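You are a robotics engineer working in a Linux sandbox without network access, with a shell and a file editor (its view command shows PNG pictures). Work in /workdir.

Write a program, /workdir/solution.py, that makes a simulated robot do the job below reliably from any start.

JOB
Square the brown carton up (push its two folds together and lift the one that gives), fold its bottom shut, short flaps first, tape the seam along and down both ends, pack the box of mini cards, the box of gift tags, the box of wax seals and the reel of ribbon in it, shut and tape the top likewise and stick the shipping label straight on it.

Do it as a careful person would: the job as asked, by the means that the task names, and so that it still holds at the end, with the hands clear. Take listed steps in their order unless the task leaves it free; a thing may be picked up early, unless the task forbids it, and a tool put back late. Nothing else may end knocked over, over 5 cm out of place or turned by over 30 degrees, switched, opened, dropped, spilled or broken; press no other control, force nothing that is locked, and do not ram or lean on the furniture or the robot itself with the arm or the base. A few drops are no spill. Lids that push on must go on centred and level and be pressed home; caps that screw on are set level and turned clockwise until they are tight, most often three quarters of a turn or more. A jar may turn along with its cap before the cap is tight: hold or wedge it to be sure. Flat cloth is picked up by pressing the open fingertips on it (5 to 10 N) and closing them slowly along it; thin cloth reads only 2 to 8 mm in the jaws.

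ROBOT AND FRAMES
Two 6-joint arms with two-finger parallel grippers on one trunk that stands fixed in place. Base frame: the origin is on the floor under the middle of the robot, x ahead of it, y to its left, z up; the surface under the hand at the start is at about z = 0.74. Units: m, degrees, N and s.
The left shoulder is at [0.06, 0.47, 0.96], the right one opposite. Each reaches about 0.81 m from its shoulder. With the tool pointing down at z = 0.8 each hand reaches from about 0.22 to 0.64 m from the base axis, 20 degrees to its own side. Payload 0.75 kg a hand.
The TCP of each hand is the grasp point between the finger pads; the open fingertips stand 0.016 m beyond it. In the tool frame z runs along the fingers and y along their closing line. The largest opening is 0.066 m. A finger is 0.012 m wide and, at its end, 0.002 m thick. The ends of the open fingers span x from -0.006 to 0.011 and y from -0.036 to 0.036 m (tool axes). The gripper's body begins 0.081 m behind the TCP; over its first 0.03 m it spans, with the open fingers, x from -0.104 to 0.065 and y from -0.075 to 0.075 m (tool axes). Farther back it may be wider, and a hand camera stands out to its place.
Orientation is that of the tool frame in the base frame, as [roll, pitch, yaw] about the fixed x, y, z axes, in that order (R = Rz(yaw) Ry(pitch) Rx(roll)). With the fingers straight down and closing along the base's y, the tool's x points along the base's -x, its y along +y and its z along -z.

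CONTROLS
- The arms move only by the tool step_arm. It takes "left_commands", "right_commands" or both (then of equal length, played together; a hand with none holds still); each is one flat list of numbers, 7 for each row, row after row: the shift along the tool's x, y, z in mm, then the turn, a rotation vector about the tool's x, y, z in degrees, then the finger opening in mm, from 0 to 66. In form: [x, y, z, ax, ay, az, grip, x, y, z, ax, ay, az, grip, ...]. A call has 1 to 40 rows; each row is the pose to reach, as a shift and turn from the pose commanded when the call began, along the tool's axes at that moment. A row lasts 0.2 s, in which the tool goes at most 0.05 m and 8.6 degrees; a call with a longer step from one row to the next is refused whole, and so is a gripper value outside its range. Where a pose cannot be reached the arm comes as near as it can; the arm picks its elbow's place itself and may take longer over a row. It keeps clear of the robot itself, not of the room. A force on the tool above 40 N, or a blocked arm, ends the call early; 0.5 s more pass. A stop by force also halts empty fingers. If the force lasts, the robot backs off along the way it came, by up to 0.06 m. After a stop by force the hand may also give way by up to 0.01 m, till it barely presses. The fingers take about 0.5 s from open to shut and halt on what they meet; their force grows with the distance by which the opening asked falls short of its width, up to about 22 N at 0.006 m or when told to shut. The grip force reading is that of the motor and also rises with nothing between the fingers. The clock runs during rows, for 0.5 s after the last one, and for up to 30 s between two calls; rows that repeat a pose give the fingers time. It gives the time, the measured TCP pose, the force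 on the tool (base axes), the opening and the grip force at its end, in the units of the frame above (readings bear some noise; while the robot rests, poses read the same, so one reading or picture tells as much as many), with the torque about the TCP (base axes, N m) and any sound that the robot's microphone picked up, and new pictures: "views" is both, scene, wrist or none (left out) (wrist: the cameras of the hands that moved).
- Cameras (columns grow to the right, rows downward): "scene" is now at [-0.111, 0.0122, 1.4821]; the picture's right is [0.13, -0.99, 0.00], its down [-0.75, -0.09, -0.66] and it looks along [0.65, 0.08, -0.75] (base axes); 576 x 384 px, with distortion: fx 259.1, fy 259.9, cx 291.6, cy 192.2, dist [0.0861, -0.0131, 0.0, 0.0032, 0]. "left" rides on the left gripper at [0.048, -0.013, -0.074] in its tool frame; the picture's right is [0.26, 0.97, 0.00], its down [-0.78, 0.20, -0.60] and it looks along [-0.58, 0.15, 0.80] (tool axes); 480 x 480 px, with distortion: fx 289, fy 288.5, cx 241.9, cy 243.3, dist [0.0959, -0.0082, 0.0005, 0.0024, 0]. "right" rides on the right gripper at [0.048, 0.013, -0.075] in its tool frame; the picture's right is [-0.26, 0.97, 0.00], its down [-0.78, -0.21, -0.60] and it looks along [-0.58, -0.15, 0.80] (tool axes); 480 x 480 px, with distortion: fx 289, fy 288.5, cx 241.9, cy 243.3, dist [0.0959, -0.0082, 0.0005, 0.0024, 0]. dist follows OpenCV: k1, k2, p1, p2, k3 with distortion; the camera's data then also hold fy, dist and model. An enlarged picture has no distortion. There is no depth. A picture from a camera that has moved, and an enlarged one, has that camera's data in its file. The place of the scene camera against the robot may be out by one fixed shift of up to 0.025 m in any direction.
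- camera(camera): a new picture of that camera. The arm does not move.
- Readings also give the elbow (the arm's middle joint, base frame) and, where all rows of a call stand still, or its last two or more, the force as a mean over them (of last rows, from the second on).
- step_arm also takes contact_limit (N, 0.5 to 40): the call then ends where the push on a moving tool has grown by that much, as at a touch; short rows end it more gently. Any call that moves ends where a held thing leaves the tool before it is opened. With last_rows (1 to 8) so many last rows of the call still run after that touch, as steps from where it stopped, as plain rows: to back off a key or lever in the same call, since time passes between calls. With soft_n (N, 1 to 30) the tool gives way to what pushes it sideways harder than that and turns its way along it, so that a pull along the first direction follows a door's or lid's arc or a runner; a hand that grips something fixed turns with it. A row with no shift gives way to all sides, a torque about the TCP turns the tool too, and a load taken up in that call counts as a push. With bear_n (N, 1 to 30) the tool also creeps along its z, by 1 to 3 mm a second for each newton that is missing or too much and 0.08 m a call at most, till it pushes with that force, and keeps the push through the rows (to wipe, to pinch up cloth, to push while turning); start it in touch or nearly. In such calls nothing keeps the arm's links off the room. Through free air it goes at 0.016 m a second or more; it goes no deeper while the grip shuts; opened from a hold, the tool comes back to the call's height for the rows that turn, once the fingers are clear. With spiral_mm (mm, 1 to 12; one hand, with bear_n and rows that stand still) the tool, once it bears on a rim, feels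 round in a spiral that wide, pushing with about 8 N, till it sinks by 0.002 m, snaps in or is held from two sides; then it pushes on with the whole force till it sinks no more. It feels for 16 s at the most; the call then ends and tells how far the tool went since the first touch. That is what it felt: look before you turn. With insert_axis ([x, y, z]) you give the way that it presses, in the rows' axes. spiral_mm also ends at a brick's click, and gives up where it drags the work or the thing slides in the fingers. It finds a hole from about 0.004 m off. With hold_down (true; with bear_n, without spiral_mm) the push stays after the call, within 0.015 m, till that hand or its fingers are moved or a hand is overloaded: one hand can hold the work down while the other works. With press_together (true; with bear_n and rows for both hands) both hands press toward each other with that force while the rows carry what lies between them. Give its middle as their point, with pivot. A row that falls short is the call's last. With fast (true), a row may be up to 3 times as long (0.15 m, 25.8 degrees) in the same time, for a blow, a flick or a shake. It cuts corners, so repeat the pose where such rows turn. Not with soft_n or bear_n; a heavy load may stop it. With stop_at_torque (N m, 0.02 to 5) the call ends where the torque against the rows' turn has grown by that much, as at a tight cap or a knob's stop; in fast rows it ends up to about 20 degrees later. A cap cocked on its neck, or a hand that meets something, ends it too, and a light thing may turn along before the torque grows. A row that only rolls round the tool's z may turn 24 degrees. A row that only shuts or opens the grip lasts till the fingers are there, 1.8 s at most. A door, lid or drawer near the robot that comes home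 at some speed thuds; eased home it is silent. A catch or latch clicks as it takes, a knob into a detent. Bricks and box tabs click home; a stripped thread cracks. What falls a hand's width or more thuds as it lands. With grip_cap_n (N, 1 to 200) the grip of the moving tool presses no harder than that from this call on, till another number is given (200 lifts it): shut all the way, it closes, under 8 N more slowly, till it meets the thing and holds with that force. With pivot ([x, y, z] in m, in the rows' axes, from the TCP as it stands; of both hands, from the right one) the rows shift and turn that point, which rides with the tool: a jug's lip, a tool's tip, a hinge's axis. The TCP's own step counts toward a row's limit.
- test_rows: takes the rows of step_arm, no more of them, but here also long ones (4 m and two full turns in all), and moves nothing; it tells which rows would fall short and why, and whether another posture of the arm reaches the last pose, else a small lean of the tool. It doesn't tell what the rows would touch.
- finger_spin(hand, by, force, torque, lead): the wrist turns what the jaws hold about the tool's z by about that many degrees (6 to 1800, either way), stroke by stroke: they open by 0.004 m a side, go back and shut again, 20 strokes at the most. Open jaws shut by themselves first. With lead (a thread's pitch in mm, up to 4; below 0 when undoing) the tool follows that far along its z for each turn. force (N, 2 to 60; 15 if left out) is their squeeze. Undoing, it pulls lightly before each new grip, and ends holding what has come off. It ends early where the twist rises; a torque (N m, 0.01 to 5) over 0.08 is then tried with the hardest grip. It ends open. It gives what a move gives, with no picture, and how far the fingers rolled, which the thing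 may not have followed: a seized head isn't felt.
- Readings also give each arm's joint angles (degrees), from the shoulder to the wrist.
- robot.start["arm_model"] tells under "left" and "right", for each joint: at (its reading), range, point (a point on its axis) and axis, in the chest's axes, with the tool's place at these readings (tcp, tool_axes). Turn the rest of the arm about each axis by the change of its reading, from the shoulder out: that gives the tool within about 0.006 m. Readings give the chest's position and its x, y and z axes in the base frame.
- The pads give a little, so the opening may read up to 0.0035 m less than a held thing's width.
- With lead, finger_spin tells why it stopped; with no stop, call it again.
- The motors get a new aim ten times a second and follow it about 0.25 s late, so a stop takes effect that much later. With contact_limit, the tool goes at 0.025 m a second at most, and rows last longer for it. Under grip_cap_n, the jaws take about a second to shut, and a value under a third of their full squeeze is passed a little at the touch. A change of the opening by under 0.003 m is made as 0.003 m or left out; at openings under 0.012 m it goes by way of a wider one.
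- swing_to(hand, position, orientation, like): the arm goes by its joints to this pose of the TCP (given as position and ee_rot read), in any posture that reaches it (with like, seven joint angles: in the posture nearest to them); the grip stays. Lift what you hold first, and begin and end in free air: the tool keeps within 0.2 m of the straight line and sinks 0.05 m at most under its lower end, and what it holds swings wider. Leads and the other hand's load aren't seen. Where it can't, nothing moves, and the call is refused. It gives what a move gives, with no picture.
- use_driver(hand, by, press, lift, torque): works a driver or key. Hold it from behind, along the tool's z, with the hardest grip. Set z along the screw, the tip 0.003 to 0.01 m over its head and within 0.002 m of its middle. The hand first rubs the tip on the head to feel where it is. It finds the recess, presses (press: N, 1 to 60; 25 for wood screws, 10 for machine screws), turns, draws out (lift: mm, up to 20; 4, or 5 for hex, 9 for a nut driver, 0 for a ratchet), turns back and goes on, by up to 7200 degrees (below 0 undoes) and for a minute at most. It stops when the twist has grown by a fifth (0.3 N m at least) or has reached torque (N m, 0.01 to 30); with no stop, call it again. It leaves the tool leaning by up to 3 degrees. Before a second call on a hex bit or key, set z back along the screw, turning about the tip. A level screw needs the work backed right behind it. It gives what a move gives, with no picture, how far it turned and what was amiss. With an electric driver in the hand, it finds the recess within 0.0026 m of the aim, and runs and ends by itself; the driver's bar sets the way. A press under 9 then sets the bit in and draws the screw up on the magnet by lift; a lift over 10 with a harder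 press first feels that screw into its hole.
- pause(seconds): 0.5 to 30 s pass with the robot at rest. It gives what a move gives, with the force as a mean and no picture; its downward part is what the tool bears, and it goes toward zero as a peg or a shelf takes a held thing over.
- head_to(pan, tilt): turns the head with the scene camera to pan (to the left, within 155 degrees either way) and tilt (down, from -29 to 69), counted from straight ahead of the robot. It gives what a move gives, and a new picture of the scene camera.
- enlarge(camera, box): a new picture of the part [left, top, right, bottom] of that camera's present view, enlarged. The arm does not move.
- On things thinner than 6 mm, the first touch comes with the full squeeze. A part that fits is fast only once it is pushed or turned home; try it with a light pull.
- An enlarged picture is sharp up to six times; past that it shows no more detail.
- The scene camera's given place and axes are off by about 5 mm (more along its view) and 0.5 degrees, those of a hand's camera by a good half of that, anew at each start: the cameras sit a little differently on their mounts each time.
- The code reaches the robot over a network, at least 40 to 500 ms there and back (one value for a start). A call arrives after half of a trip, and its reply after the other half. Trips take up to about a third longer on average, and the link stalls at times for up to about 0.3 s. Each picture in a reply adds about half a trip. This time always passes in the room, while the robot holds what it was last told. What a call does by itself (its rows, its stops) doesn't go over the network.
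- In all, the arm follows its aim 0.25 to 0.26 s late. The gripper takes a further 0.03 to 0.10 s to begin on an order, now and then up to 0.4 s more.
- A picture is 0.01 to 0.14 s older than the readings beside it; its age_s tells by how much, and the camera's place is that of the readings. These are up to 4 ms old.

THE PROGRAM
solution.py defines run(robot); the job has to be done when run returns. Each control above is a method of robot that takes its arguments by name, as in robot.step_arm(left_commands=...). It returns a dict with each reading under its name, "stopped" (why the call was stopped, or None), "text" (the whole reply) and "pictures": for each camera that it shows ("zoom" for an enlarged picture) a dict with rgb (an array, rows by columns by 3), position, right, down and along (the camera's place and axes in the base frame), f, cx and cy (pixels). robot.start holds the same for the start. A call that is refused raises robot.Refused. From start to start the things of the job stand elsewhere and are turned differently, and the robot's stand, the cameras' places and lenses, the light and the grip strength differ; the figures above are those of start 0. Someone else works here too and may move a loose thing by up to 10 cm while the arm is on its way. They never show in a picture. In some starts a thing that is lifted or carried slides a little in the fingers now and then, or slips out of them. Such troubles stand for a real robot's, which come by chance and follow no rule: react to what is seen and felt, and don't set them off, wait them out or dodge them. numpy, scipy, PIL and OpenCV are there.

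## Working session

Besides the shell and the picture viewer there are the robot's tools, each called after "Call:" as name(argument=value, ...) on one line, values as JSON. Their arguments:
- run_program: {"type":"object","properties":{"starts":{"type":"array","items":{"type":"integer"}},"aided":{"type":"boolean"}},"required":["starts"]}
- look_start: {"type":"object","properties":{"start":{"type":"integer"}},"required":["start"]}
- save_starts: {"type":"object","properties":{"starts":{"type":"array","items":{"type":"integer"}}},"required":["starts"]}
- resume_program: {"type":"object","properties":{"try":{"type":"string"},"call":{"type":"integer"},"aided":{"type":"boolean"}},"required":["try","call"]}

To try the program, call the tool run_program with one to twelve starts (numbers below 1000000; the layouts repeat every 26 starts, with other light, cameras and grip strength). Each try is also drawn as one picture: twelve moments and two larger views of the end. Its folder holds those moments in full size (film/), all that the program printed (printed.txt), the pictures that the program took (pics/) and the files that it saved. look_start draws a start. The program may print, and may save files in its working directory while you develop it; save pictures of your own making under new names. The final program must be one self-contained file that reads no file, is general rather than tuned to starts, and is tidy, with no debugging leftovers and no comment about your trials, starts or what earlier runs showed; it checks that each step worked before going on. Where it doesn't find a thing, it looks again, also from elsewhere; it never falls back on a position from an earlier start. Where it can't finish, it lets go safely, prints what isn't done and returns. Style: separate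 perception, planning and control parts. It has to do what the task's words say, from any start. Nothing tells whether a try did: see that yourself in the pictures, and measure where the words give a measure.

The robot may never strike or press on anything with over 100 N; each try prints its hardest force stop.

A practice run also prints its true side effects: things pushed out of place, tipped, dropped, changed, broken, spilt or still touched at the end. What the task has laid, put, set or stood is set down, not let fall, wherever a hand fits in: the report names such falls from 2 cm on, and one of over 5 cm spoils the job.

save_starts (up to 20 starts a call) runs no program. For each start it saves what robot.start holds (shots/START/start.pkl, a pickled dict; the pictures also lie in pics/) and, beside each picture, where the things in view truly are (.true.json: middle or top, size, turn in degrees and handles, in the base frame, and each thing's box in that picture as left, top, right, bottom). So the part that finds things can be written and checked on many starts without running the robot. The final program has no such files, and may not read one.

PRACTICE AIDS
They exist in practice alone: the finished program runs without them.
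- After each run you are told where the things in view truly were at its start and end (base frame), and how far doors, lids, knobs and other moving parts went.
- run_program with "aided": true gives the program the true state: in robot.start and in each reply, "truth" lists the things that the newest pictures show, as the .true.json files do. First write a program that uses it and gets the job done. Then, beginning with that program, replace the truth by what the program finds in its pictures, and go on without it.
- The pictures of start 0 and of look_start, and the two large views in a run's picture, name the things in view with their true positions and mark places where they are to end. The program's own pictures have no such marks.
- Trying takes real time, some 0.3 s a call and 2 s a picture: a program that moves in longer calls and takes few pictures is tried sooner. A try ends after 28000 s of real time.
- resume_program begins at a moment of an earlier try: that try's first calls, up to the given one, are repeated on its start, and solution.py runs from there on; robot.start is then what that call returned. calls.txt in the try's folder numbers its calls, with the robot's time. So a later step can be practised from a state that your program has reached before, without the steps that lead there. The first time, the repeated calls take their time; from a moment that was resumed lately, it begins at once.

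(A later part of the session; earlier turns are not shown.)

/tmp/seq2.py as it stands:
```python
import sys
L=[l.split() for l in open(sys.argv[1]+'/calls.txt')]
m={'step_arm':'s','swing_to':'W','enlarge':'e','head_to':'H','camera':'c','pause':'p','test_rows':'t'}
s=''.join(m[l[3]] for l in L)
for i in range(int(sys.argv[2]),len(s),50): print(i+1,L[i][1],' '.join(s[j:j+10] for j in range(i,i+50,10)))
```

```bash
cd /workdir; cat dev/plan.py
```

```text
HAND_CAMERA = {s: Pose(vec(0.048, 0.013 * SIGN[s], -0.074), tool_axes(vec(-0.58, -0.15 * SIGN[s], 0.8), x=vec(-0.26 * SIGN[s], 0.97, 0)))
               for s in SIDES}


def parked(side):
    return Pose(vec(0.25, -0.42 * SIGN[side], 1.1), pointing(90, 15 * SIGN[side]))


def toward(side, point):
    """The azimuth from an arm's shoulder to a point."""
    return bearing(point - SHOULDER[side])


def camera_on(side, point, R, distance):
    """The hand's pose, turned as R, from which its camera looks at a point."""
    return Pose(point - R @ (HAND_CAMERA[side] @ (distance * Z)), R)


def calibration_poses(side, middle, count=8):
    """Poses that look at the flat carton with the wrist's joints as different as can be."""
    options = []
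    distance = np.clip(norm(middle - SHOULDER[side]) - 0.38, 0.33, 0.44)
    for pitch, turn, roll in itertools.product((30, 50, 70, 90, 108), range(-60, 61, 20), range(-150, 151, 30)):
        pose = camera_on(side, middle, pointing(pitch, toward(side, middle) + turn, roll), distance)
        q = solve(side, pose)
        if (pose.R @ HAND_CAMERA[side].R)[2, 2] < -0.64 and pose.p[2] > 0.92 and pose.p[0] > 0.25 and abs(q[3]) < 100 \
                and q[4] > 15 and slack(side, pose) > 20:
            options.append((q[3:] * (1, 2, 0.6), pose))
    chosen = options[:1]
    while len(chosen) < min(count, len(options)):
        chosen.append(max(options, key=lambda o: min(norm(o[0] - c[0]) for c in chosen)))
    return [pose for _, pose in sorted(chosen, key=lambda c: c[0][2])]


SITE, TAPING_SITE, PACKING_SITE = vec(0.355, -0.04, -51.0), vec(0.365, -0.042, -48.5), vec(0.352, 0.0, -50.0)
TURNING_SITE = vec(0.37, -0.005, -88.0)
WIDEST, FACE = 134, 0.126


def stop_pose(front, back, lift, pitch):
    """The left fingertips, by their lower edge, at the near fold of the lying carton; front is the frame of its front wall."""
    R = pointing(pitch, yaw_of(front))
    return tip_at(front @ vec(-LONG / 2 - 0.012 - back, 0, lift) - TIP_HALF * R[:, 0], R)


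def fold_pose(front, rise, push, lift=0.0):
    """The right fingertips, by their upper edge, on the far fold of the flat carton, which is raised about its near fold."""
    R = pointing(66, yaw_of(front) + 180)
    edge = -LONG / 2 * X + rot(Y, -rise) @ vec(LONG + SHORT + 0.002 - push, 0, 0.008 + lift)
    return tip_at(front @ edge + TIP_HALF * R[:, 0], R)


def lift_pose(front, angle, radius=FACE):
    """The right fingertips, by their upper edge, on the wall that rises, or pressing its fold toward its foot."""
    R = pointing(66, yaw_of(front) + 180)
    return tip_at(front @ vec(LONG / 2 + radius * cos(angle), 0, CARD + radius * sin(angle)) + TIP_HALF * R[:, 0], R)


def radius_of(front, hand):
    """How far the upper edge of the right fingertips is from the foot of the wall that rises."""
    return norm((front.inv() @ (hand @ (TIP - TIP_HALF * X)) - vec(LONG / 2, 0, CARD))[::2])


def flap_pinch(carton, skew, back, bend):
    """The left hand on the back bottom flap, which it bends outward."""
    hinge = carton @ Pose(vec(-0.015, -SHORT / 2 - CARD / 2, -DEEP / 2), rot(X, -bend))
    R = tool_axes(vec(sin(skew), 0, cos(skew)), x=Z)
    return hinge @ Pose(-0.057 * Z - back * R[:, 2], R)


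def pinch_ways(poses):
    """The left hand's ways to the flap, with the carton through these poses, and down and away from it."""
    def ways(skew):
        return ([flap_pinch(poses[0], skew, 0.06, 22).shifted(0.13 * Z), flap_pinch(poses[0], skew, 0.05, 20)],
                [flap_pinch(pose, skew, 0, 14 - 1.4 * i) for i, pose in enumerate(poses)],
                [flap_pinch(poses[-1], skew, back, 0).shifted(-0.041 * Z) for back in (0, 0.04, 0.11)])
    return max(map(ways, (32, 22, 14)), key=lambda option: min(comfort('left', *option[0], *option[1]), 12))


def standing_up(start, site):
    """The carton's poses from lying to hanging upside down a little above the site."""
    end = Pose(vec(*site[:2], TABLE + DEEP / 2 + FLAP), rot(Z, site[2]) @ rot(X, 180))
    poses = []
    for t in np.linspace(0, 1, 11):
        pose = Pose(start.p + t * (end.p - start.p), rot(Z, t * wrap(site[2] - yaw_of(start))) @ start.R @ rot(X, -90 * t))
        pose.p[2] = TABLE + 0.073 * cos(90 * t) + 0.1205 * sin(90 * t) + 0.04 * min(1, 4 * t)
        poses.append(pose)
    return poses


def short_flap_pose(rim, side, angle, radius=0.052, gap=0.004):
    """A fingertip on the outside of a short flap; rim is the frame of the carton's upper rim, with x along the seam."""
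    inward = -SIGN[side] * X
    point = -inward * LONG / 2 + (radius * cos(angle) + gap * sin(angle) - 0.009) * Z + (radius * sin(angle) - gap * cos(angle)) * inward
    return rim @ tip_at(point, pointing(32, 90 + 90 * SIGN[side]))


def pliers_pose(rim, side, up):
    """The open jaws over a short wall and its flap."""
    along = SIGN[side] * (LONG / 2 - 0.008)
    options = [rim @ tip_at(vec(along, -0.012 * way, up - CARD), tool_axes(vec(0, -way * sin(3), -cos(3)), x=way * Y))
               for way in (1, -1)]
    return min(options, key=lambda pose: abs(solve(side, pose)[5]))


LONG_FOLD = {'left': ((0.014, 0.052), (0.034, 0.046), (0.044, 0.036), (0.048, 0.02), (0.048, 0.0)),
             'right': ((0.012, 0.052), (0.03, 0.046), (0.039, 0.034), (0.04, 0.016), (0.038, -0.002))}


def long_flap_pose(rim, side, inward, up):
    """A fingertip on the outside of a long flap, so far inward of and above its hinge."""
    return rim @ tip_at(vec(0, -SIGN[side] * (SHORT / 2 - inward), up), pointing(35, {'left': -65, 'right': 90}[side]))


def long_flap_way(rim, side, angle):
    """A fingertip's way from above to the outside of a long flap that leans by angle, and round with it until it lies flat."""
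    arc = [(0.09, 0.02, angle), (0.056, 0.016, angle)] + [(0.054, 0.005, a) for a in np.linspace(angle, 0, 4)]
    steps = [(radius * sin(a) - gap * cos(a), radius * cos(a) + gap * sin(a)) for radius, gap, a in arc]
    return [long_flap_pose(rim, side, *step) for step in [(steps[0][0] - 0.015, 0.14), *steps, *LONG_FOLD[side]]]


def gun_pose(rim, along, up, lean=3.0, across=0.0, turn=0.0, cant=0.0, bend=0.0):
    """The tape gun with its roller's axle at this place over the seam, and its handle leaning ahead.

    With bend it is turned further about its handle, which presses the roller ahead."""
    x = -(cos(lean) * Z + sin(lean) * X)
    R = rot(Z, turn) @ rot(X, cant) @ np.column_stack([x, np.cross(Y, x), Y])
    return rim @ Pose(vec(along, across, up + CARD) - R @ ROLLER, R) @ Pose(np.zeros(3)).turned(Z, -bend, HANDLE)


ON_SEAM = (3, -0.007, 0, -0.5)


def far_wall_view(rim):
    return camera_on('right', rim @ vec(LONG / 2 + CARD, 0, -0.04), pointing(58, yaw_of(rim) + 150), 0.2)


def hold_pose(rim, along, across, up, turn=-62):
    """The left fingertips on the shut long flaps."""
    return rim @ tip_at(vec(along, across, up + CARD + 0.005), pointing(33, turn))


PINCH = 0.01 * Z


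def gun_lifted(gun, rise, pitch, held=vec(-0.076, HANDLE[1], -0.005)):
    """The hand on a point of the lying gun's handle, when that is raised about the gun's nose by so many degrees."""
    raised = Pose(np.zeros(3)).turned(Y, rise, vec(ROLLER[0], HANDLE[1], -0.025))
    return gun @ Pose(raised @ held, pointing(pitch, 0)) @ Pose(-PINCH)


def gun_shown(pitch):
    """The hand that shows the hanging gun to the scene camera."""
    return Pose(vec(0.42, -0.32, 1.14), pointing(pitch, 55))


def wall_pose(axle, side, distance, pitch, aslant, roll):
    """The shut fingertips so far out on an axle through the carton. They only grip if they meet a wall head on or sideways."""
    R = pointing(pitch, yaw_of(axle) + 90 + 90 * SIGN[side] - aslant, roll)
    return tip_at(axle @ (SIGN[side] * (distance + CARD + TIP_HALF * abs(R[:, 0] @ axle.R[:, 0])) * X), R)


def wall_ways(steps, span, flaps=(0,)):
    """Each hand's ways past the flaps to a wall, with the carton through its steps of an axle and angles, and up again.

    None, if they are out of reach."""
    wide, ways = 0.04 - 0.06 * sin(min(*flaps, 0)), {}
    approach = (wide, 0.12), (wide - 0.01, 0.04), (0.016, 0)
    for s in SIDES:
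        come, leave = ([wall_pose(axle, s, span / 2 + gap, *angles).shifted(up * Z) for gap, up in approach]
                       for axle, *angles in (steps[s][0], steps[s][-1]))
        ways[s] = come, [wall_pose(axle, s, span / 2 - 0.012, *angles) for axle, *angles in steps[s]], leave[::-1]
    return ways if all(slack(s, *come[1:], *way) > 0 for s, (come, way, _) in ways.items()) else None


def moving_over(rim, flaps, site):
    """The hands' ways that take the standing carton to a site: by its short walls if they reach, or else by its long ones."""
    def ways(turn, span, flaps, aslant, roll):
        start, end = (pose.turned(Z, turn).shifted(-0.028 * Z) for pose in (rim, level(*site[:2], rim.p[2], site[2])))
        axles = start, start.shifted(0.014 * Z), end.shifted(0.014 * Z), end.shifted(0.002 * Z)
        return wall_ways(dict.fromkeys(SIDES, [(axle, 33, aslant, roll) for axle in axles]), span, flaps)
    return ways(0, LONG, flaps[1::2], 36, 14) or ways(-90, SHORT, flaps[::2], -36, -14)


def turning_over(rim):
    """The hands' ways that roll the carton from upside down to upright."""
    steps = [(0.093, -90), *((0.155, roll) for roll in range(-90, 91, 15)), (0.105, 90), (0.084, 90)]
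    axles = [(level(*rim.p[:2], TABLE + height, yaw_of(rim)), roll) for height, roll in steps]
    return wall_ways({s: [(axle, 10, 0, roll * SIGN[s]) for axle, roll in axles] for s in SIDES}, LONG)


def over_view(side, point):
    """The hand whose camera looks at a point of the table from the arm's own side."""
    return camera_on(side, point, pointing(82, 70 * SIGN[side]), 0.38)


def spread_pose(rim, side, long, angle, gap=0.005, radius=0.05):
    """A fingertip on the inside of a short or long flap that leans outward by angle."""
    out = SIGN[side] * (-Y if long else X)
    point = out * (SHORT if long else LONG) / 2 + rot(np.cross(Z, out), angle) @ (radius * Z - gap * out)
    pitch, turn = {'left': ((68, 0), (62, -20)), 'right': ((68, 180), (62, 90))}[side][long]
    return rim @ tip_at(point, pointing(pitch, turn))


def block(pose, length, width, height):
    """An obstacle that stands on the table under a pose."""
    return level(*pose.p[:2], TABLE, yaw_of(pose)), vec(length / 2, width / 2, height)


DECK = block(Pose(np.zeros(3)), 0.4, 2, 0.095)


def good_block(name, top):
    return block(top, *GOODS[name][0] * ((0.9, 0.9, 1) if name == REEL else 1))


def tool_blocks(gun, label):
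    """The tape gun and the label's feeder."""
    return [block(gun @ Pose(HANDLE), 0.134, 0.024, 0.046), block(gun @ Pose(0.067 * X), 0.174, 0.125, 0.058),
            block(label @ Pose(0.021 * X), 0.142, 0.12, 0.076)]


def open_carton_blocks(rim):
    return [block(rim, LONG + 0.09, SHORT, 0.165), block(rim, LONG, SHORT + 0.13, 0.15)]


def outline(pose, half):
    """Points round the foot of a block."""
    t, one = np.linspace(-1, 1, 13), np.ones(13)
    return pose @ (np.column_stack([np.r_[t, t, one, -one], np.r_[one, -one, t, t], np.zeros(52)]) * half)


def gaps(points, blocks):
    """The distance from each point to the nearest block."""
    return np.min([norm(np.maximum(np.abs(pose.inv() @ points) - half, 0)) for pose, half in blocks], 0)


def clearance(pose, blocks):
    """How far an open hand is from the blocks, taking its fingers, rail and cameras as balls."""
    balls = np.array([(0.0025 - 0.007 * t, s * (0.034 + 0.012 * t), 0.013 - 0.09 * t, 0.003 + 0.015 * t)
                      for t in np.linspace(0, 1, 8) for s in (1, -1)] + [(0.004, y, -0.095, 0.022) for y in np.linspace(-0.058, 0.058, 5)]
                     + [(-0.087, 0, -0.115, 0.026), (0.052, 0, -0.08, 0.018)])
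    return (gaps(pose @ balls[:, :3], blocks) - balls[:, 3]).min()


def comfort(side, *poses):
    """Slack, in which a straight wrist counts as a limit too."""
    return min(slack(side, *poses), min(solve(side, pose)[4] for pose in poses) - 3)


def backed(pose, distance):
    return pose @ Pose(-distance * Z)


def raised(side, pose, height=0.97):
    """The pose high above this one, drawn toward the shoulder as far as reach asks."""
    pose = pose.shifted((height - pose.p[2]) * Z)
    reach = reach_of(side, pose)
    return pose.shifted(min(np.sqrt(0.58 ** 2 - reach[2] ** 2) - norm(reach[:2]), 0) * heading(bearing(reach)))


def grasp(turn, lean, cant=0):
    """The hand on a good, in the frame of the middle of the good's top."""
    return level(0, 0, -0.018, turn) @ tip_at(0.01 * sin(lean) * X, pointing(90 - lean, 0) @ rot(X, cant))


def grasps(name, top, blocks, leans):
    """The hands and holds that can take a good, the easiest first."""
    options = []
    for side, turn, lean, cant in itertools.product(SIDES, range(0, 360, 30 if name == REEL else 180), leans, (0, -9, 9)):
        pose = top @ grasp(turn, lean, cant)
        spare = STRETCH - max(norm(reach_of(side, backed(pose, back))) for back in (0, 0.07))
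        room = min(clearance(backed(pose, back), blocks) for back in (0, 0.04)) if spare > 0.012 else 0
        if room > 0.005:
            cost = abs(lean - 2) / 10 + abs(cant) / 4 + 3 * ramp(spare, 0.04, 0.012) + 3 * ramp(room, 0.02, 0.005)
            options.append((cost + abs(solve(side, pose)[5]) / 200, side, (turn, lean, cant)))
    return ((side, hold) for _, side, hold in sorted(options) if at_ease(side, top @ grasp(*hold)))


def at_ease(side, pose):
    return comfort(side, backed(pose, 0.07), pose) > 12


# A good's place along and across the seam, the height of what it lies on, the hand's lean along the seam and its most tilt
PACKING = dict(zip(GOODS, (
    (-0.021, 0, 0.006, 0, 2), (0.0425, 0, 0.005, 10, 2), (-0.002, 0.032, 0.039, 5, 20), (-0.002, -0.033, 0.039, 5, 20))))


def packing_leans(name):
    return range(-10, PACKING[name][4] + 14, 6)


def packing_pose(rim, name, side, lean):
    """The hand that sets a good, which it holds with this lean, down in the carton."""
    along, across, floor, slant, tilt = PACKING[name]
    size, options = GOODS[name][0], []
    for way in [np.sign(across)] if across else (1, -1):
        hand = Pose(np.zeros(3), rot(Y, -slant) @ pointing(90 - np.clip(lean - 5, 2, tilt), 90 * way))
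        good = hand @ grasp(0, lean).inv()
        corners = good @ (np.array(list(itertools.product((-0.5, 0.5), (-0.5, 0.5), (-1, 0)))) * size)
        middle = corners.mean(0)
        options.append(rim @ hand.shifted(vec(along - middle[0], across - middle[1], floor - DEEP - CARD - corners[:, 2].min())))
    return max(options, key=lambda pose: slack(side, pose))


def packing_grasp(name, top, blocks, rim=level(*PACKING_SITE[:2], 0, PACKING_SITE[2])):
    """The easiest hand and hold for packing a good, clear of the open carton; or None."""
    return next(grasps(name, top, blocks + open_carton_blocks(rim), packing_leans(name)), None)


def pressing(side, points):
    """The shut fingertips along these points, as steep as reach allows; or None."""
    for pitch in range(77, 34, -3):
        R = pointing(pitch, toward(side, points[0]))
        way = [tip_at(point - TIP_HALF * R[:, 0], R) for point in points]
        if max(norm(reach_of(side, pose)) for pose in way) < 0.575:
            return way
    return None


class Errand:
    """Plans how a good gets out of a room and to a place from which it can be packed."""

    def __init__(self, name, top, blocks, room, bare):
        self.name, self.top, self.blocks, self.room, self.bare = name, top, blocks, room, bare
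        self.holds = list(grasps(name, top, blocks, range(2, 45, 6)))

    def foot(self, top):
        return outline(*good_block(self.name, top))

    def outside(self, top):
        return gaps(self.foot(top), self.room).min() > 0.018

    def packable(self, top):
        return self.outside(top) and packing_grasp(self.name, top, [b for b in self.blocks if b[1][2] > 0.02]) is not None

    def graspable(self, top):
        return not self.holds and next(grasps(self.name, top, self.blocks, range(2, 27, 6)), None) is not None

    def carry(self, wanted):
        """A hand, its hold and its pose for setting the good down on a wanted place; or None."""
        if not self.holds:
            return None
        spots = []
        for x, y, turn in itertools.product(np.arange(0.25, 0.61, 0.015), np.arange(-0.3, 0.5, 0.015), range(-90, 90, 30)):
            spot = level(x, y, self.top.p[2], turn)
            if self.bare(self.foot(spot)).min() > 0.008 and self.outside(spot):
                near = gaps(self.foot(spot), self.blocks).min()
                spots += [(0.5 * ramp(near, 0.035, 0.012) + norm(spot.p[:2] - (0.28, 0.42)), spot)] * int(near > 0.012)
        for _, spot in sorted(spots, key=lambda spot: spot[0])[:400]:
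            ends = [(side, hold, spot.turned(Z, turn) @ grasp(*hold)) for side, hold in self.holds[:24] for turn in (0, 180)]
            end = next(((side, hold, pose) for side, hold, pose in ends
                        if norm(reach_of(side, pose)) < 0.58 and abs(solve(side, pose)[5]) < 110
                        and clearance(pose, self.blocks) > 0.005 and at_ease(side, pose)), None)
            if end and wanted(spot):
                return end
        return None

    def drag(self, wanted):
        """A hand and its way for dragging the good by its top to a wanted place; or None."""
        for length, azimuth, side in itertools.product((0.04, 0.07, 0.1, 0.14, 0.19), range(0, 360, 15), SIDES):
            tops = [self.top.shifted(d * heading(azimuth)) for d in np.linspace(0, length, 6)]
            way = pressing(side, [top.p for top in tops]) if cos(azimuth - toward(side, self.top.p)) < 0.3 else None
            if way and min(gaps(self.foot(top), self.blocks).min() for top in tops[1:]) > 0.005 and tops[-1].p[0] < 0.63 \
                    and self.bare(tops[-1].p[None]) + (length < 0.1) > 0.02 and min(clearance(pose, self.blocks) for pose in way) > -0.01 \
                    and wanted(tops[-1]) and wanted(tops[-2]):
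                return side, way
        return None

    def plan(self):
        """The kind of the next move and its particulars, or None."""
        ways = [('carry', self.packable), ('drag', self.packable), ('drag', self.graspable)]
        if not self.outside(self.top):
            ways += [('carry', self.outside), ('drag', self.outside)]
        return next(((kind, move) for kind, wanted in ways for move in [getattr(self, kind)(wanted)] if move), None)


def front_of(place):
    """The frame of the flat carton's front wall."""
    return level(place[0], place[1], TABLE, place[2]) @ Pose(-SHORT / 2 * X)


def flat_block(place):
    return block(front_of(place) @ Pose(SHORT / 2 * X), LONG + SHORT + 0.005, DEEP + 2 * FLAP + 0.005, 0.012)


def working_room(way):
    """What has to be clear of goods to slide the flat carton along a way, square it at its end, and turn it over on the site."""
    front = front_of(way[-1])
    return [*map(flat_block, way),
            block(front @ Pose(-0.125 * X), 0.06, 0.25, 0.1),
            block(front @ Pose(-0.14 * X), 0.08, 0.11, 0.1),
            block(front @ Pose(vec(-0.18, -0.01, 0)), 0.16, 0.06, 0.1),
            block(level(*TURNING_SITE[:2], 0, 0), 0.22, 0.24, 0.1),
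            block(level(0.36, 0.215, 0, 0), 0.06, 0.05, 0.1)]


def plan_squaring(place, goods, tools):
    """The way of the flat carton to a place that suits squaring, and the goods that have to go first."""
    best, span, options = vec(0.415, -0.06, -88), vec(0.04, 0.08, 20), []
    feet = {name: outline(*good_block(name, top)) for name, top in goods.items()}
    for end in [place] + [best + span * step for step in itertools.product((-1, 0, 1), np.linspace(-1, 1, 7), np.linspace(-1, 1, 5))]:
        front, stay = front_of(end), end is place
        margin, ease, off = *((0.003, 8) if stay else (0.012, 12)), (end - best) / span
        hands = {'left': [stop_pose(front, 0, 0, 73)], 'right': [fold_pose(front, 0, -0.015), lift_pose(front, 140)]}
        if np.abs(off).max() > 1.25 or clearance(hands['right'][0], tools) < margin or min(slack(s, *hands[s]) for s in SIDES) < ease:
            continue
        move = vec(*(end - place)[:2], wrap(end[2] - place[2]))
        for bulge in [vec(0, 0, 0)] if stay else itertools.product((0, 0.04), (0, 0.04, 0.08), [0]):
            way = [end] if stay else [place + t * move + sin(180 * t) * vec(*bulge) for t in np.linspace(0, 1, 9)]
            edges = np.concatenate([outline(*flat_block(step)) for step in way[2:] or way])
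            tight = ramp(min(gaps(edges, tools).min(), edges[:, 0].min() - 0.19), margin, -0.01)
            room = working_room(way)
            moved = [name for name, foot in feet.items() if gaps(foot, room).min() < margin]
            effort = 0.0 if stay else 0.4 + 2 * norm(move[:2]) + abs(move[2]) / 200 + 3 * norm(bulge)
            clearing = sum(0.6 + 3 * ramp(goods[name].p[1], 0.1, 0) for name in moved)
            options.append((effort + 20 * tight + clearing + 0.15 * off @ off, way, moved))
    if not options:
        raise Trouble('there is no room to square the carton')
    return min(options, key=lambda option: option[0])[1:]


def plan_slide(way):
    """The ways of both hands, pressing on the flat carton, for as much of its way as one stroke can do."""
    way = [place for place in way if abs(place[2] - way[0][2]) < 55]
    middle = (way[0][2] + way[-1][2]) / 2
    return {s: pressing(s, [vec(*place[:2], TABLE + 0.0115) - SIGN[s] * 0.1 * heading(90 + place[2] - middle) for place in way])
            for s in SIDES}


def label_pinch(label, along, up, pitch):
    """The right hand, with one finger over the other, at the label on its feeder; it flattens as it rises."""
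    return label @ tip_at(vec(along, 0, up), pointing(np.interp(up, (0, 0.05), (pitch, 22)), 0, 90))


def label_pitch(label, gun):
    """The flattest pitch at the label at which the lower end of the hand's rail passes over the tape gun."""
    ends = np.array([(0.004, y, -0.095) for y in (-0.058, 0.058)])
    return next((pitch for pitch in (22, 28, 33) if min(gaps(label_pinch(label, along, 0, pitch) @ ends, tool_blocks(gun, label)[:2]).min()
                                                        for along in (-0.03, -0.08)) > 0.04), 38)


def label_site(label):
    """The nearest site to that of taping at which the carton leaves room for the hand at the label."""
    sites = [TAPING_SITE + vec(-0.1 * shift, shift, 0) for shift in np.linspace(0, 0.125, 6)]
    hands = [label_pinch(label, *step, 22) for step in ((-0.08, 0), (-0.13, 0.04))]
    return next((site for site in sites if min(clearance(hand, [block(rim_of(site, True), LONG, SHORT, DEEP + 2 * CARD)])
                                               for hand in hands) > 0.033), sites[-1])


LABEL_PLACE = -0.034


def label_pose(rim, along, up):
    """The right hand that lays the label on the nearer long flap."""
    return rim @ tip_at(vec(along, LABEL_PLACE, up + CARD), pointing(25, 180, 90))


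def dab_pose(rim, along, up):
    """The left fingertips on the label."""
    return rim @ tip_at(vec(along, LABEL_PLACE, up + CARD + 0.003), pointing(60, -10))
```

```bash
cd /workdir; cat dev/motion.py; cat /tmp/t3.py; cat /tmp/off.py; cat dev/tidy_test.py
```

```text
class Arm:
    """Turns the pose that is wanted of one arm into the pose to command, allowing for its sag and friction."""

    def __init__(self, side, pose, sent, joints):
        self.side, self.goal, self.sent, self.joints = side, pose, sent, joints
        self.trim, self.drag = Pose(np.zeros(3)), np.zeros(2)

    def aim(self, goal, zero):
        q = solve(self.side, Pose(goal.p + self.trim.p, self.trim.R @ goal.R), self.joints)
        self.drag = np.clip(self.drag + (q - self.joints)[1:3] / 0.2, -1, 1)
        self.joints = q
        elbow, wrist, tool = chain(self.side, q)
        moment = 8.1 * elbow + 11.9 * wrist + 0.81 * tool.R[:, 2] - 20 * SHOULDER[self.side]
        load = moment @ heading(SIGN[self.side] * q[0])
        lead = vec(0.55 + 0.07 * abs(load), 0.45) * self.drag - vec(0.085 * load, 0.05)
        return chain(self.side, q - zero + vec(0, *lead, 0, 0, 0))[2]


class Rig:
    """The robot, commanded and read in true poses of the base frame."""

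    def __init__(self, robot):
        self.robot, self.last, self.calibration = robot, robot.start, Calibration()
        self.arm, self.heard = {}, ''
        self.grip = {s: 1000 * self.width(s) for s in SIDES}
        for s in SIDES:
            self.restart(s)

    def restart(self, side):
        self.arm[side] = Arm(side, self.pose(side), self.reading(side), self.joints(side) + self.calibration.zero[side])

    def reading(self, side):
        return Pose(self.last[side + '_position'], Rotation.from_euler('xyz', self.last[side + '_ee_rot'], degrees=True).as_matrix())

    def pose(self, side):
        return self.calibration.correction(side, self.joints(side)) @ self.reading(side)

    def tip(self, side):
        return self.pose(side) @ TIP

    def goal(self, side):
        return self.arm[side].goal

    def joints(self, side):
        return np.delete(np.array(self.last[side + '_joint angles'], float), 2)

    def force(self, side):
        return np.array(self.last[side + '_force'], float)

    def width(self, side):
        return self.last[side + '_grip_width']

    def holds(self, side):
        return self.grip[side] == 0 and self.width(side) > 0.001

    def call(self, name, **args):
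        try:
            reply = getattr(self.robot, name)(**args)
        except self.robot.Refused as refusal:
            raise Refusal('the robot refused a move (%s)' % refusal)
        if 'left_position' in reply:
            self.last = reply
        self.heard += ' '.join(line for line in reply['text'].split('\n') if 'heard' in line)
        return reply

    def swing(self, side, pose, *then):
        """A move by the joints, through free air, into a posture that also suits the poses to follow; if need be, by way of a high stop."""
        joints = np.clip(posture(side, (pose,) + then)[1], LIMITS[:, 0] + 8, LIMITS[:, 1] - 8)
        try:
            self.swing_joints(side, joints)
        except Refusal:
            between = (self.arm[side].joints + joints) / 2
            self.swing_joints(side, solve(side, raised(side, chain(side, between)[2], 1.15), between))
            self.swing_joints(side, joints)

    def swing_joints(self, side, joints):
        arm = Arm(side, chain(side, joints)[2], None, joints)
        arm.drag = np.sign(arm.joints - self.arm[side].joints)[1:3]
        arm.sent = arm.aim(arm.goal, self.calibration.zero[side])
        reply = self.call('swing_to', hand=side, position=arm.sent.p.tolist(), like=np.insert(arm.joints, 2, 0.0).tolist(),
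                          orientation=Rotation.from_matrix(arm.sent.R).as_euler('xyz', degrees=True).tolist())
        self.arm[side] = arm
        self.check(reply, [side])

    def check(self, reply, sides):
        if reply['stopped'] or 'out of reach' in reply['text']:
            for s in sides:
                trim = self.arm[s].trim
                self.restart(s)
                self.arm[s].trim = trim
            why = reply['stopped'] or 'out of reach'
            raise (Slipped if 'left the tool' in why else Stopped)('an arm was stopped: ' + why.split(';')[0])

    def play(self, tracks, **options):
        """Sends rows: tracks maps a side to a list of (pose, opening), one for each row."""
        rows, sent = [], {s: self.arm[s].sent for s in tracks}
        for s in tracks:
            self.arm[s].joints[3] = self.joints(s)[3]
        for step in zip(*tracks.values()):
            aims = {s: self.arm[s].aim(pose, self.calibration.zero[s]) for s, (pose, _) in zip(tracks, step)}
            parts = 1 + int(max(max(norm(aims[s].p - sent[s].p) / 0.047, norm(rotvec(aims[s].R @ sent[s].R.T)) / 8.2) for s in aims))
            rows += [{s: (sent[s].toward(aims[s], k / parts), *row) for s, row in zip(tracks, step)} for k in range(1, parts + 1)]
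            sent = aims
        for i in range(0, len(rows), 40):
            args = {}
            for s in tracks:
                back, numbers = self.arm[s].sent.inv(), []
                for pose, _, grip in (row[s] for row in rows[i:i + 40]):
                    numbers += [*(1000 * (back @ pose).p), *rotvec((back @ pose).R), np.clip(grip, 0, 66)]
                args[s + '_commands'] = [round(float(v), 3) for v in numbers]
            reply = self.call('step_arm', **args, **options)
            for s, row in rows[i:i + 40][-1].items():
                self.arm[s].sent, self.arm[s].goal, self.grip[s] = row
            self.check(reply, tracks)

    def go(self, ways, speed=0.18, spin=38.0, grip=None, rest=0, **options):
        """Moves hands through way points, which are reached together: ways maps a side to a pose or a list of poses."""
        ways = {s: w if isinstance(w, list) else [w] for s, w in ways.items()}
        legs = max(len(w) for w in ways.values())
        ways = {s: [self.goal(s)] + w + [w[-1]] * (legs - len(w)) for s, w in ways.items()}
        stops = []
        for i in range(legs):
            rows = np.ceil(max(max(norm(w[i + 1].p - w[i].p) / speed, norm(rotvec(w[i].R.T @ w[i + 1].R)) / spin, 1e-3) / 0.2
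                               for w in ways.values()))
            stops += [(i, k / rows) for k in np.arange(1, rows + 1)]
        stops += stops[-1:] * rest
        self.play({s: [(w[i].toward(w[i + 1], t), self.grip[s] if grip is None else grip) for i, t in stops]
                   for s, w in ways.items()}, **options)

    def settle(self, *sides, within=0.002):
        """In free air: takes what the hands still lack of their goals into the trim, and makes it up."""
        for _ in range(3):
            off = [s for s in sides if norm(self.tip(s) - self.goal(s) @ TIP) > within]
            for s in off:
                arm, now = self.arm[s], self.pose(s)
                arm.trim = Pose(arm.trim.p + 0.85 * (arm.goal.p - now.p), arm.goal.R @ now.R.T @ arm.trim.R)
            if off:
                self.go({s: self.goal(s) for s in off})

    def jaws(self, side, opening, **options):
        goal = self.goal(side)
        for _ in range(3):
            with contextlib.suppress(Slipped):
                return self.go({side: goal}, grip=opening, rest=1, **options)

    def is_parked(self, side):
        return norm(self.goal(side).p - parked(side).p) < 0.01

    def park(self, *sides):
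        for s in sides or SIDES:
            if not self.is_parked(s):
                self.swing(s, parked(s))

    def withdraw(self):
        """Sets down what the hands hold, and takes them up and out of the way."""
        for s in SIDES:
            if self.holds(s):
                with contextlib.suppress(Trouble):
                    self.go({s: self.goal(s).shifted((TABLE + 0.01 - self.tip(s)[2]) * Z)}, speed=0.025, contact_limit=14)
                with contextlib.suppress(Trouble):
                    self.jaws(s, 1000 * self.width(s) + 12)
        for s in SIDES[::-1]:
            clear = backed(self.goal(s), 0.03)
            with contextlib.suppress(Trouble):
                if clear.p[2] < 1.0:
                    self.go({s: [clear, raised(s, clear, 1.04)]}, speed=0.1)
            with contextlib.suppress(Trouble):
                self.park(s)


exec(open('/tmp/off.py').read())
import time
from solution import *
d='/workdir/runs/104_start123/pics/'
import glob
sc=sorted(glob.glob(d+'*_scene.png'))[-1]; v=View(pic(sc[:-4])); bare=bare_table(v)
G=list(GOODS); pos=[(0.412,0.182,-106),(0.315,0.321,-54),(0.621,0.208,-16),(0.522,0.185,0)]
goods={n:level(x,y,TABLE+GOODS[n][0][2],a) for n,(x,y,a) in zip(G,pos)}
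tools=tool_blocks(level(0.477,-0.46,0.769,15),level(0.75,-0.345,0.815,-22))
obst=lambda n:[DECK]+tools+[good_block(o,t) for o,t in goods.items() if o!=n]
n=G[0]
for rim in (level(0.345,0.001,0.84,-54),level(*PACKING_SITE[:2],0.84,PACKING_SITE[2]),level(0.345,-0.06,0.84,-50)):
    c=open_carton_blocks(rim)
    print(rim.p,'grasp',packing_grasp(n,goods[n],obst(n),rim),'gap',gaps(outline(*good_block(n,goods[n])),c).min())
    t=time.time(); e=Errand(n,goods[n],obst(n)+c,c,bare); p=e.plan(); print(len(e.holds),e.outside(goods[n]),p and p[0],time.time()-t)
import sys,json; sys.path.insert(0,'/workdir')
import numpy as np
from PIL import Image
import importlib, solution as S
def pic(path):
    d=json.load(open(path+'.json')); d['rgb']=np.array(Image.open(path+'.png').convert('RGB')); return d
exec(open('/workdir/dev/maps.py').read().split("if __name__")[0])
import time
from multiprocessing import Pool
def sim(s):
    T=LAY[s]; im=base(s); o=[]
    goods={n:level(t[0],t[1],TABLE+GOODS[n][0][2],t[2]) for n,t in zip(GOODS,T['goods'])}
    tools=tool_blocks(level(T['G'][0],T['G'][1],0,T['G'][2]),level(T['L'][0],T['L'][1],0,T['L'][2]+90))
    t=layout(s).get('pack of tissue paper'); tis=block(level(*t['centre'],t['yaw']) if t else level(0.5,{0:.41,6:.46,7:.51,16:.47}.get(s,max(0.38,max(g[1] for g in T['goods'])+0.12)),0,0),0.26,0.13,0.016)
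    place=vec(*T['C'])
    if s==11: place[2]=wrap(place[2]+180)
    def bare_for(extra):
        B=[tis]+extra+[good_block(n,t) for n,t in goods.items()]+tools
        return lambda P: np.minimum(np.minimum(gaps(P,B),P[:,0]-(0.285 if s==9 else 0.235)),(tis[0].p[1]+0.065)-P[:,1])
    def do(n,r,col):
        kind,m=r
        new=m[2]@grasp(*m[1]).inv() if kind=='carry' else goods[n].shifted(m[1][-1].p-m[1][0].p)
        o.append(f"{kind}-{n.split()[-1]}-{m[0][0]}{m[1][1] if kind=='carry' else ''}")
        cv2.line(im,px(goods[n].p),px(new.p),col); goods[n]=new; rect(im,new,*GOODS[n][0][:2],col)
    t0=time.time(); left=set()
    for k in range(14):
        way,moved=plan_squaring(place,goods,tools)
        hard=[n for n in goods if n not in moved and n not in left and not packing_grasp(n,goods[n],tools+[DECK])]; r=None
        for n in sorted(moved,key=lambda n:-goods[n].p[1])+hard:
            blocks=[DECK,flat_block(place)]+tools+[good_block(m,t) for m,t in goods.items() if m!=n]
            r=Errand(n,goods[n],blocks,working_room(way),bare_for([flat_block(place)])).plan()
            if r: break
            left.add(n)
        if r: do(n,r,(0,160,0))
        elif moved: o.append('STUCK'+str(moved)); break
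        elif len(way)>1:
            w=plan_slide(way); n=len(w['left']) if w['left'] and w['right'] else 0
            if not n: o.append('NOSLIDE'); break
            place=way[n-1].copy(); place[2]=wrap(place[2]); o.append(f'slide{np.round(place,2).tolist()}')
        else: break
    rect(im,level(place[0],place[1],0,place[2]),0.34,0.24,(0,160,0),1)
    o.append('|'); carton=open_carton_blocks(level(0.352,0,0,-50))
    for n in list(GOODS):
        for k in range(4):
            blocks=[DECK]+tools+[good_block(m,t) for m,t in goods.items() if m!=n]
            r=packing_grasp(n,goods[n],blocks)
            if r: o.append(f'{r[0][0]}{r[1][1]}'); goods.pop(n); break
            r=Errand(n,goods[n],blocks+carton,carton,bare_for(carton)).plan()
            if not r: o.append('STUCK '+n); goods.pop(n); break
            do(n,r,(0,190,190))
    return f'{s} {time.time()-t0:.0f}s '+' '.join(o),im
R=Pool(2).map(sim,[int(a) for a in sys.argv[1:]] or range(26),1)
for r in R: print(r[0])
sheet([r[1] for r in R],5)
```

```bash
cd /workdir; grep -h "^pitch" runs/09[5-9]*/printed.txt runs/10*/printed.txt | awk '{print $2}' | sort | uniq -c; cat dev/shapes.py; grep -n "def find_gun" -A32 dev/find.py; grep -n "def fit_held_gun" -B12 -A28 dev/find.py; grep -n "^class .*\(Trouble\|Exception\|Stopped\)" -A2 dev/base.py; ls runs/104_start119/ runs/104_start119/pics | tail -22
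```

```text
LONG, SHORT, DEEP, FLAP, CARD = 0.2, 0.14, 0.1, 0.07, 0.003
SHORT_FLAP, LONG_FLAP, SHUT = {'left': 3, 'right': 1}, {'left': 0, 'right': 2}, (90, 92, 90, 92)


class Carton:
    """The carton: x runs along the long walls, y to the front wall, z to the top. Flap angles count inward."""

    def __init__(self, pose, corner=90.0, bottom=(0, 0, 0, 0), top=(0, 0, 0, 0)):
        self.pose, self.corner, self.bottom, self.top = pose, corner, np.array(bottom, float), np.array(top, float)

    def faces(self):
        """The outer faces of the four walls, bottom flaps and top flaps, each as a corner and two edges."""
        across = heading(-self.corner)
        faces = np.zeros((3, 4, 3, 3))
        walls = ((X, -SHORT / 2 * across, LONG), (across, LONG / 2 * X, SHORT),
                 (-X, SHORT / 2 * across, LONG), (-across, -LONG / 2 * X, SHORT))
        for i, (along, middle, length) in enumerate(walls):
            out = np.cross(Z, along)
            hinge, width, flap = (DEEP / 2, 0.198, 0.0705) if length == LONG else (DEEP / 2 - CARD, 0.134, 0.072)
            faces[0, i] = middle + CARD * out - (length / 2 + 0.002) * along - hinge * Z, (length + 0.004) * along, 2 * hinge * Z
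            for k, (end, fold) in enumerate(((-Z, self.bottom[i]), (Z, self.top[i]))):
                c, s = np.cos(np.radians(fold)), np.sin(np.radians(fold))
                root = middle + CARD * (c * out + max(s, 0) * end) + hinge * end
                faces[k + 1, i] = root - width / 2 * along, width * along, flap * (c * end - s * out)
        faces = faces.reshape(12, 3, 3) @ self.pose.R.T
        faces[:, 0] += self.pose.p
        return faces


def cast(faces, origin, rays):
    """For each ray the nearest face that it meets (-1 for none) and its distance."""
    corner, u, v = faces.transpose(1, 0, 2)
    normal = np.cross(u, v)
    duals = np.linalg.inv(np.stack([u, v, normal], -1))
    far = ((corner - origin) * normal).sum(1) / (rays @ normal.T + 1e-15)
    a, b = (((origin - corner) * d).sum(1) + far * (rays @ d.T) for d in (duals[:, 0], duals[:, 1]))
    far = np.where((far > 0) & (a >= 0) & (a <= 1) & (b >= 0) & (b <= 1), far, 9.0)
    nearest = far.min(1)
    return np.where(nearest < 9, far.argmin(1), -1), nearest


def rim(faces, count=12):
    """Points round the edges of the faces, with the edges' directions and their faces' numbers."""
    t = (np.arange(count) + 0.7) / (count + 0.4)
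    a, b = np.concatenate([t, t, 0 * t, 0 * t + 1]), np.concatenate([0 * t, 0 * t + 1, t, t])
    points = faces[:, None, 0] + a[:, None] * faces[:, None, 1] + b[:, None] * faces[:, None, 2]
    return points.reshape(-1, 3), np.repeat(faces[:, 1:], 2 * count, 1).reshape(-1, 3), np.repeat(np.arange(len(faces)), 4 * count)


def match_edges(view, faces, reach):
    """Looks across each visible edge of the card for the edge in the picture, up to reach (m) away."""
    points, ways, owner = rim(faces)
    px, scale = view.project(points), view.scale(points)
    tangent = view.project(points + 0.01 * ways) - px
    tangent /= np.linalg.norm(tangent, axis=1, keepdims=True) + 1e-9
    normal = tangent[:, ::-1] * [1, -1]
    distance = np.linalg.norm(points - view.pose.p, axis=1)
    sides = [cast(faces, view.pose.p, view.rays(px + s * 0.003 * scale[:, None] * normal)) for s in (-1, 1)]
    (face_a, _), (face_b, _) = sides
    open_view = cast(faces, view.pose.p, (points - view.pose.p) / distance[:, None])[1] > distance - 0.004
    planes = np.cross(faces[:, 1], faces[:, 2])
    planes /= np.linalg.norm(planes, axis=1, keepdims=True)
    outline = (face_a < 0) != (face_b < 0)
    bend = (face_a >= 0) & (face_b >= 0) & ((np.abs((planes[face_a] * planes[face_b]).sum(1)) < 0.85)
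                                            | (np.abs(sides[0][1] - sides[1][1]) > 0.03) & (face_a != face_b))
    inside = (px > 3).all(1) & (px < np.array(view.light.shape[::-1]) - 4).all(1)
    use = np.flatnonzero(open_view & inside & (outline | bend) & ((face_a == owner) | (face_b == owner)))
    normal = np.where((face_a < 0)[:, None], -normal, normal)[use]
    step = np.maximum(0.5, reach * scale[use] / 14)
    offsets = np.arange(-17, 18) * step[:, None]
    grid = px[use, None, None] + offsets[..., None, None] * normal[:, None, None] \
        + np.arange(-2, 3)[:, None] * (0.0012 * scale[use, None] * tangent[use])[:, None, None]
    strip = view.sample(view.colours, grid).mean(2)
    card, light = card_like(strip), np.nan_to_num(strip[..., 0], nan=-3)
    before, after = (lambda a: (a[:, :-6] + a[:, 1:-5] + a[:, 2:-4]) / 3), (lambda a: (a[:, 4:-2] + a[:, 5:-1] + a[:, 6:]) / 3)
    outer = (before(card) - after(card)) * ramp(light[:, 6:], -1.1, -0.8)
    inner = np.tanh(np.abs(before(light) - after(light)) / 0.25) * np.minimum(before(card), after(card))
    score = np.where(outline[use, None], outer, inner) * (1 - 0.3 * np.linspace(-1, 1, 29) ** 2)
    near = np.abs(np.arange(29) - score.argmax(1)[:, None]) <= 3
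    peak = near * np.maximum(score - 0.6 * score.max(1, keepdims=True), 0) + 1e-9 * near
    found = (peak * offsets[:, 3:-3]).sum(1) / peak.sum(1)
    weight = ramp(score.max(1), 0.12, 0.5) * np.where(outline[use], 1.0, 0.6)
    return use, normal, px[use] + found[:, None] * normal, weight, scale[use]


def fit_faces(views, build, start, spread, reaches=(0.03, 0.02, 0.012, 0.007, 0.004)):
    """Varies the numbers of build until its faces lie on the card's edges. Returns them and the share of edge that fits."""
    start, spread = np.array(start, float), np.array(spread, float)
    x = start.copy()
    for reach in reaches:
        matches = [match_edges(view, build(x), reach) for view in views]

        def misses(x):
            points = rim(build(x))[0]
            return np.concatenate([((view.project(points[use]) - px) * normal).sum(1) / scale
                                   for view, (use, normal, px, _, scale) in zip(views, matches)])

        weight = np.concatenate([m[3] for m in matches])
        slopes = np.column_stack([(misses(x + 0.01 * s) - misses(x - 0.01 * s)) / 0.02 for s in np.diag(spread)])
        miss, move = misses(x), np.zeros(len(x))
        for width in np.geomspace(reach, reach / 5, 6):
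            w = weight / (1 + ((miss + slopes @ move) / width) ** 2) ** 2 / 0.004 ** 2
            move = np.linalg.solve(slopes.T @ (w[:, None] * slopes) + np.eye(len(x)), (start - x) / spread - slopes.T @ (w * miss))
        x = x + move * spread
    fits = (weight > 0.2) & (np.abs(misses(x)) < 0.0025)
    return x, fits.sum() / max(len(fits), 1)


111:def find_gun(view, near=None):
112-    """The score and the pose of the lying tape gun, from the blue core of its roll and its blue handle."""
113-    def blue(colours):
114-        return hue_like(colours, 178, 0.4)
115-
116-    score, core = find_shape(view, GUN_HEIGHT + 0.025, lambda c: (blue(c) - hue_like(c, 3, 0.45)) / 2, disc(0.0375), 0.012, [0], near)
117-    grid, colours = ground_map(view, GUN_HEIGHT, 0.001, core.p[:2], (0.24, 0.24))
118-    span = norm(grid[..., :2] - core.p[:2])
119-    count, labels, stats, centres = cv2.connectedComponentsWithStats(np.uint8((blue(colours) > 0.5) & (span > 0.085) & (span < 0.17)))
120-    if count < 2:
121-        return 0.0, core
122-    handle = grid[labels == 1 + stats[1:, cv2.CC_STAT_AREA].argmax()]
123-    out = np.median(span[labels == 1 + stats[1:, cv2.CC_STAT_AREA].argmax()])
124-    yaw = bearing(core.p - handle.mean(0)) - np.degrees(np.arcsin((ROLL - HANDLE)[1] / out))
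125-    return score * min(1.0, len(handle) / 1500), level(*core.p[:2], GUN_HEIGHT, yaw) @ Pose(-ROLL)
126-
127-
128-def grip_on_gun(angle, along=-0.085, up=-0.005):
129-    """The hand on the gun's handle, in the gun's frame; the angle counts from the handle toward the roll's axis."""
130-    return Pose(vec(along, HANDLE[1], up), tool_axes(vec(cos(angle), 0, sin(angle)), y=Y))
131-
132-
133-def fit_held_gun(view, hand):
134-    """How the gun sits between the fingers, from the outlines of its handle and roll: the score and the grip's numbers."""
135-    turns = np.arange(0, 360, 10)
136-    roll = np.array([ROLL + 0.055 * heading(a) + z * Z for a in turns for z in (-0.024, 0.024)])
137-    handle = HANDLE + np.array(list(itertools.product((-1, 1), repeat=3))) * (0.064, 0.0105, 0.015)
138-    blue, orange = hue_like(view.colours, 178, 0.3), hue_like(view.colours, 0, 0.75)
139-    hidden = ramp(view.light, -1.0, -1.4) * (1 - blue) * (1 - orange)
140-    parts = [(handle, np.cumsum(2 * blue - 1 + hidden, 1)), (roll, np.cumsum(2 * orange - 1 + blue + hidden, 1))]
141-
142-    def score(grip):
143-        gun, total = hand @ grip_on_gun(*grip).inv(), 0.0
121-        return 0.0, core
122-    handle = grid[labels == 1 + stats[1:, cv2.CC_STAT_AREA].argmax()]
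123-    out = np.median(span[labels == 1 + stats[1:, cv2.CC_STAT_AREA].argmax()])
124-    yaw = bearing(core.p - handle.mean(0)) - np.degrees(np.arcsin((ROLL - HANDLE)[1] / out))
125-    return score * min(1.0, len(handle) / 1500), level(*core.p[:2], GUN_HEIGHT, yaw) @ Pose(-ROLL)
126-
127-
128-def grip_on_gun(angle, along=-0.085, up=-0.005):
129-    """The hand on the gun's handle, in the gun's frame; the angle counts from the handle toward the roll's axis."""
130-    return Pose(vec(along, HANDLE[1], up), tool_axes(vec(cos(angle), 0, sin(angle)), y=Y))
131-
132-
133:def fit_held_gun(view, hand):
134-    """How the gun sits between the fingers, from the outlines of its handle and roll: the score and the grip's numbers."""
135-    turns = np.arange(0, 360, 10)
136-    roll = np.array([ROLL + 0.055 * heading(a) + z * Z for a in turns for z in (-0.024, 0.024)])
137-    handle = HANDLE + np.array(list(itertools.product((-1, 1), repeat=3))) * (0.064, 0.0105, 0.015)
138-    blue, orange = hue_like(view.colours, 178, 0.3), hue_like(view.colours, 0, 0.75)
139-    hidden = ramp(view.light, -1.0, -1.4) * (1 - blue) * (1 - orange)
140-    parts = [(handle, np.cumsum(2 * blue - 1 + hidden, 1)), (roll, np.cumsum(2 * orange - 1 + blue + hidden, 1))]
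141-
142-    def score(grip):
143-        gun, total = hand @ grip_on_gun(*grip).inv(), 0.0
144-        for points, sums in parts:
145-            hull = cv2.convexHull(np.float32(view.project(gun @ points)))[:, 0].astype(float)
146-            step = np.roll(hull, -1, 0) - hull
147-            line = (hull[:, None] + np.linspace(0.01, 0.99, 50)[:, None] * step[:, None]) - (0.5, 0)
148-            total += map_coordinates(sums, (line[..., 1], line[..., 0]), order=1, mode='nearest').mean(1) @ step[:, 1]
149-        return total / view.scale(gun.p) ** 2 / 0.013
150-
151-    start, unit_step = vec(max(range(0, 100, 4), key=lambda angle: score((angle,))), -0.085, -0.005), vec(3, 0.006, 0.006)
152-    fit = minimize(lambda x: -score(start + x * unit_step), np.zeros(3), method='Nelder-Mead',
153-                   options=dict(initial_simplex=np.vstack([np.zeros(3), np.eye(3)]), xatol=0.02, fatol=1e-4))
154-    return -fit.fun, start + fit.x * unit_step
155-
156-
157-def flat_carton(x, y, yaw):
158-    """The flat carton with its middle there and its back wall toward yaw."""
159-    way = heading(yaw)
160-    return Carton(Pose(vec(x, y, TABLE + 0.0052), np.column_stack([way, -Z, np.cross(Z, way)])), 2.0)
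161-
14:class Trouble(Exception):
15-    """A step has not worked."""
16-
--
18:class Refusal(Trouble):
19-    """The robot has turned a call down."""
20-
--
22:class Stopped(Trouble):
23-    """An arm has not got to the end of its move."""
24-
--
26:class Slipped(Stopped):
27-    """What a hand held has left it."""
28-
--
30:class Flaw(Trouble):
31-    """A step has not worked well, but the job can go on."""
32-
634_scene.json
634_scene.png
635_zoom.json
635_zoom.png
638_right.json
638_right.png
642_right.json
642_right.png
646_zoom.json
646_zoom.png
654_zoom.json
654_zoom.png
663_zoom.json
663_zoom.png
664_scene.json
664_scene.png
665_zoom.json
665_zoom.png
668_right.json
668_right.png
672_right.json
672_right.png
```

```bash
cd /workdir; grep -h "pitch" runs/09[5-9]*/printed.txt runs/10*/printed.txt | head -30; sed -n 100,111p dev/find.py; python3 - <<'E'
from PIL import Image
d='/workdir/runs/104_start119/pics/'
ims=[Image.open(d+n).convert('RGB') for n in ('664_scene.png','665_zoom.png','668_right.png','672_right.png')]
ims=[i.resize((int(i.width*480/i.height),480)) for i in ims]
W=max(ims[0].width+ims[1].width, ims[2].width+ims[3].width)
o=Image.new('RGB',(W,960)); o.paste(ims[0],(0,0)); o.paste(ims[1],(ims[0].width,0)); o.paste(ims[2],(0,480)); o.paste(ims[3],(ims[2].width,480)); o.save('/workdir/out/m119.png')
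E
python3 /tmp/seq2.py runs/104_start119 590 | head -60
```

```text
    return leg_length((warm > np.nanpercentile(warm, 30) + 0.25).sum(1) >= 14)


def near_leg(view, rim, corner):
    """How far the tape runs down the near wall, where it shows from above as a redder band."""
    red = view.sample(view.light + view.warm / 2 - view.tint / 3, view.project(wall_grid(rim, corner, -1)))
    step, spread = cv2.blur(red[:, 4:] - red[:, :-4], (1, 3)), np.ones((3, 5))
    edges = np.minimum(cv2.dilate(step, spread)[:, :-25], cv2.dilate(-step, spread)[:, 25:])
    return leg_length(edges[:, edges[:20].mean(0).argmax()] > 0.07)


def find_gun(view, near=None):
591 1024.5 cWWscWsWeW Wsssssesss ssssWeHeWs cWWscWsW 
```

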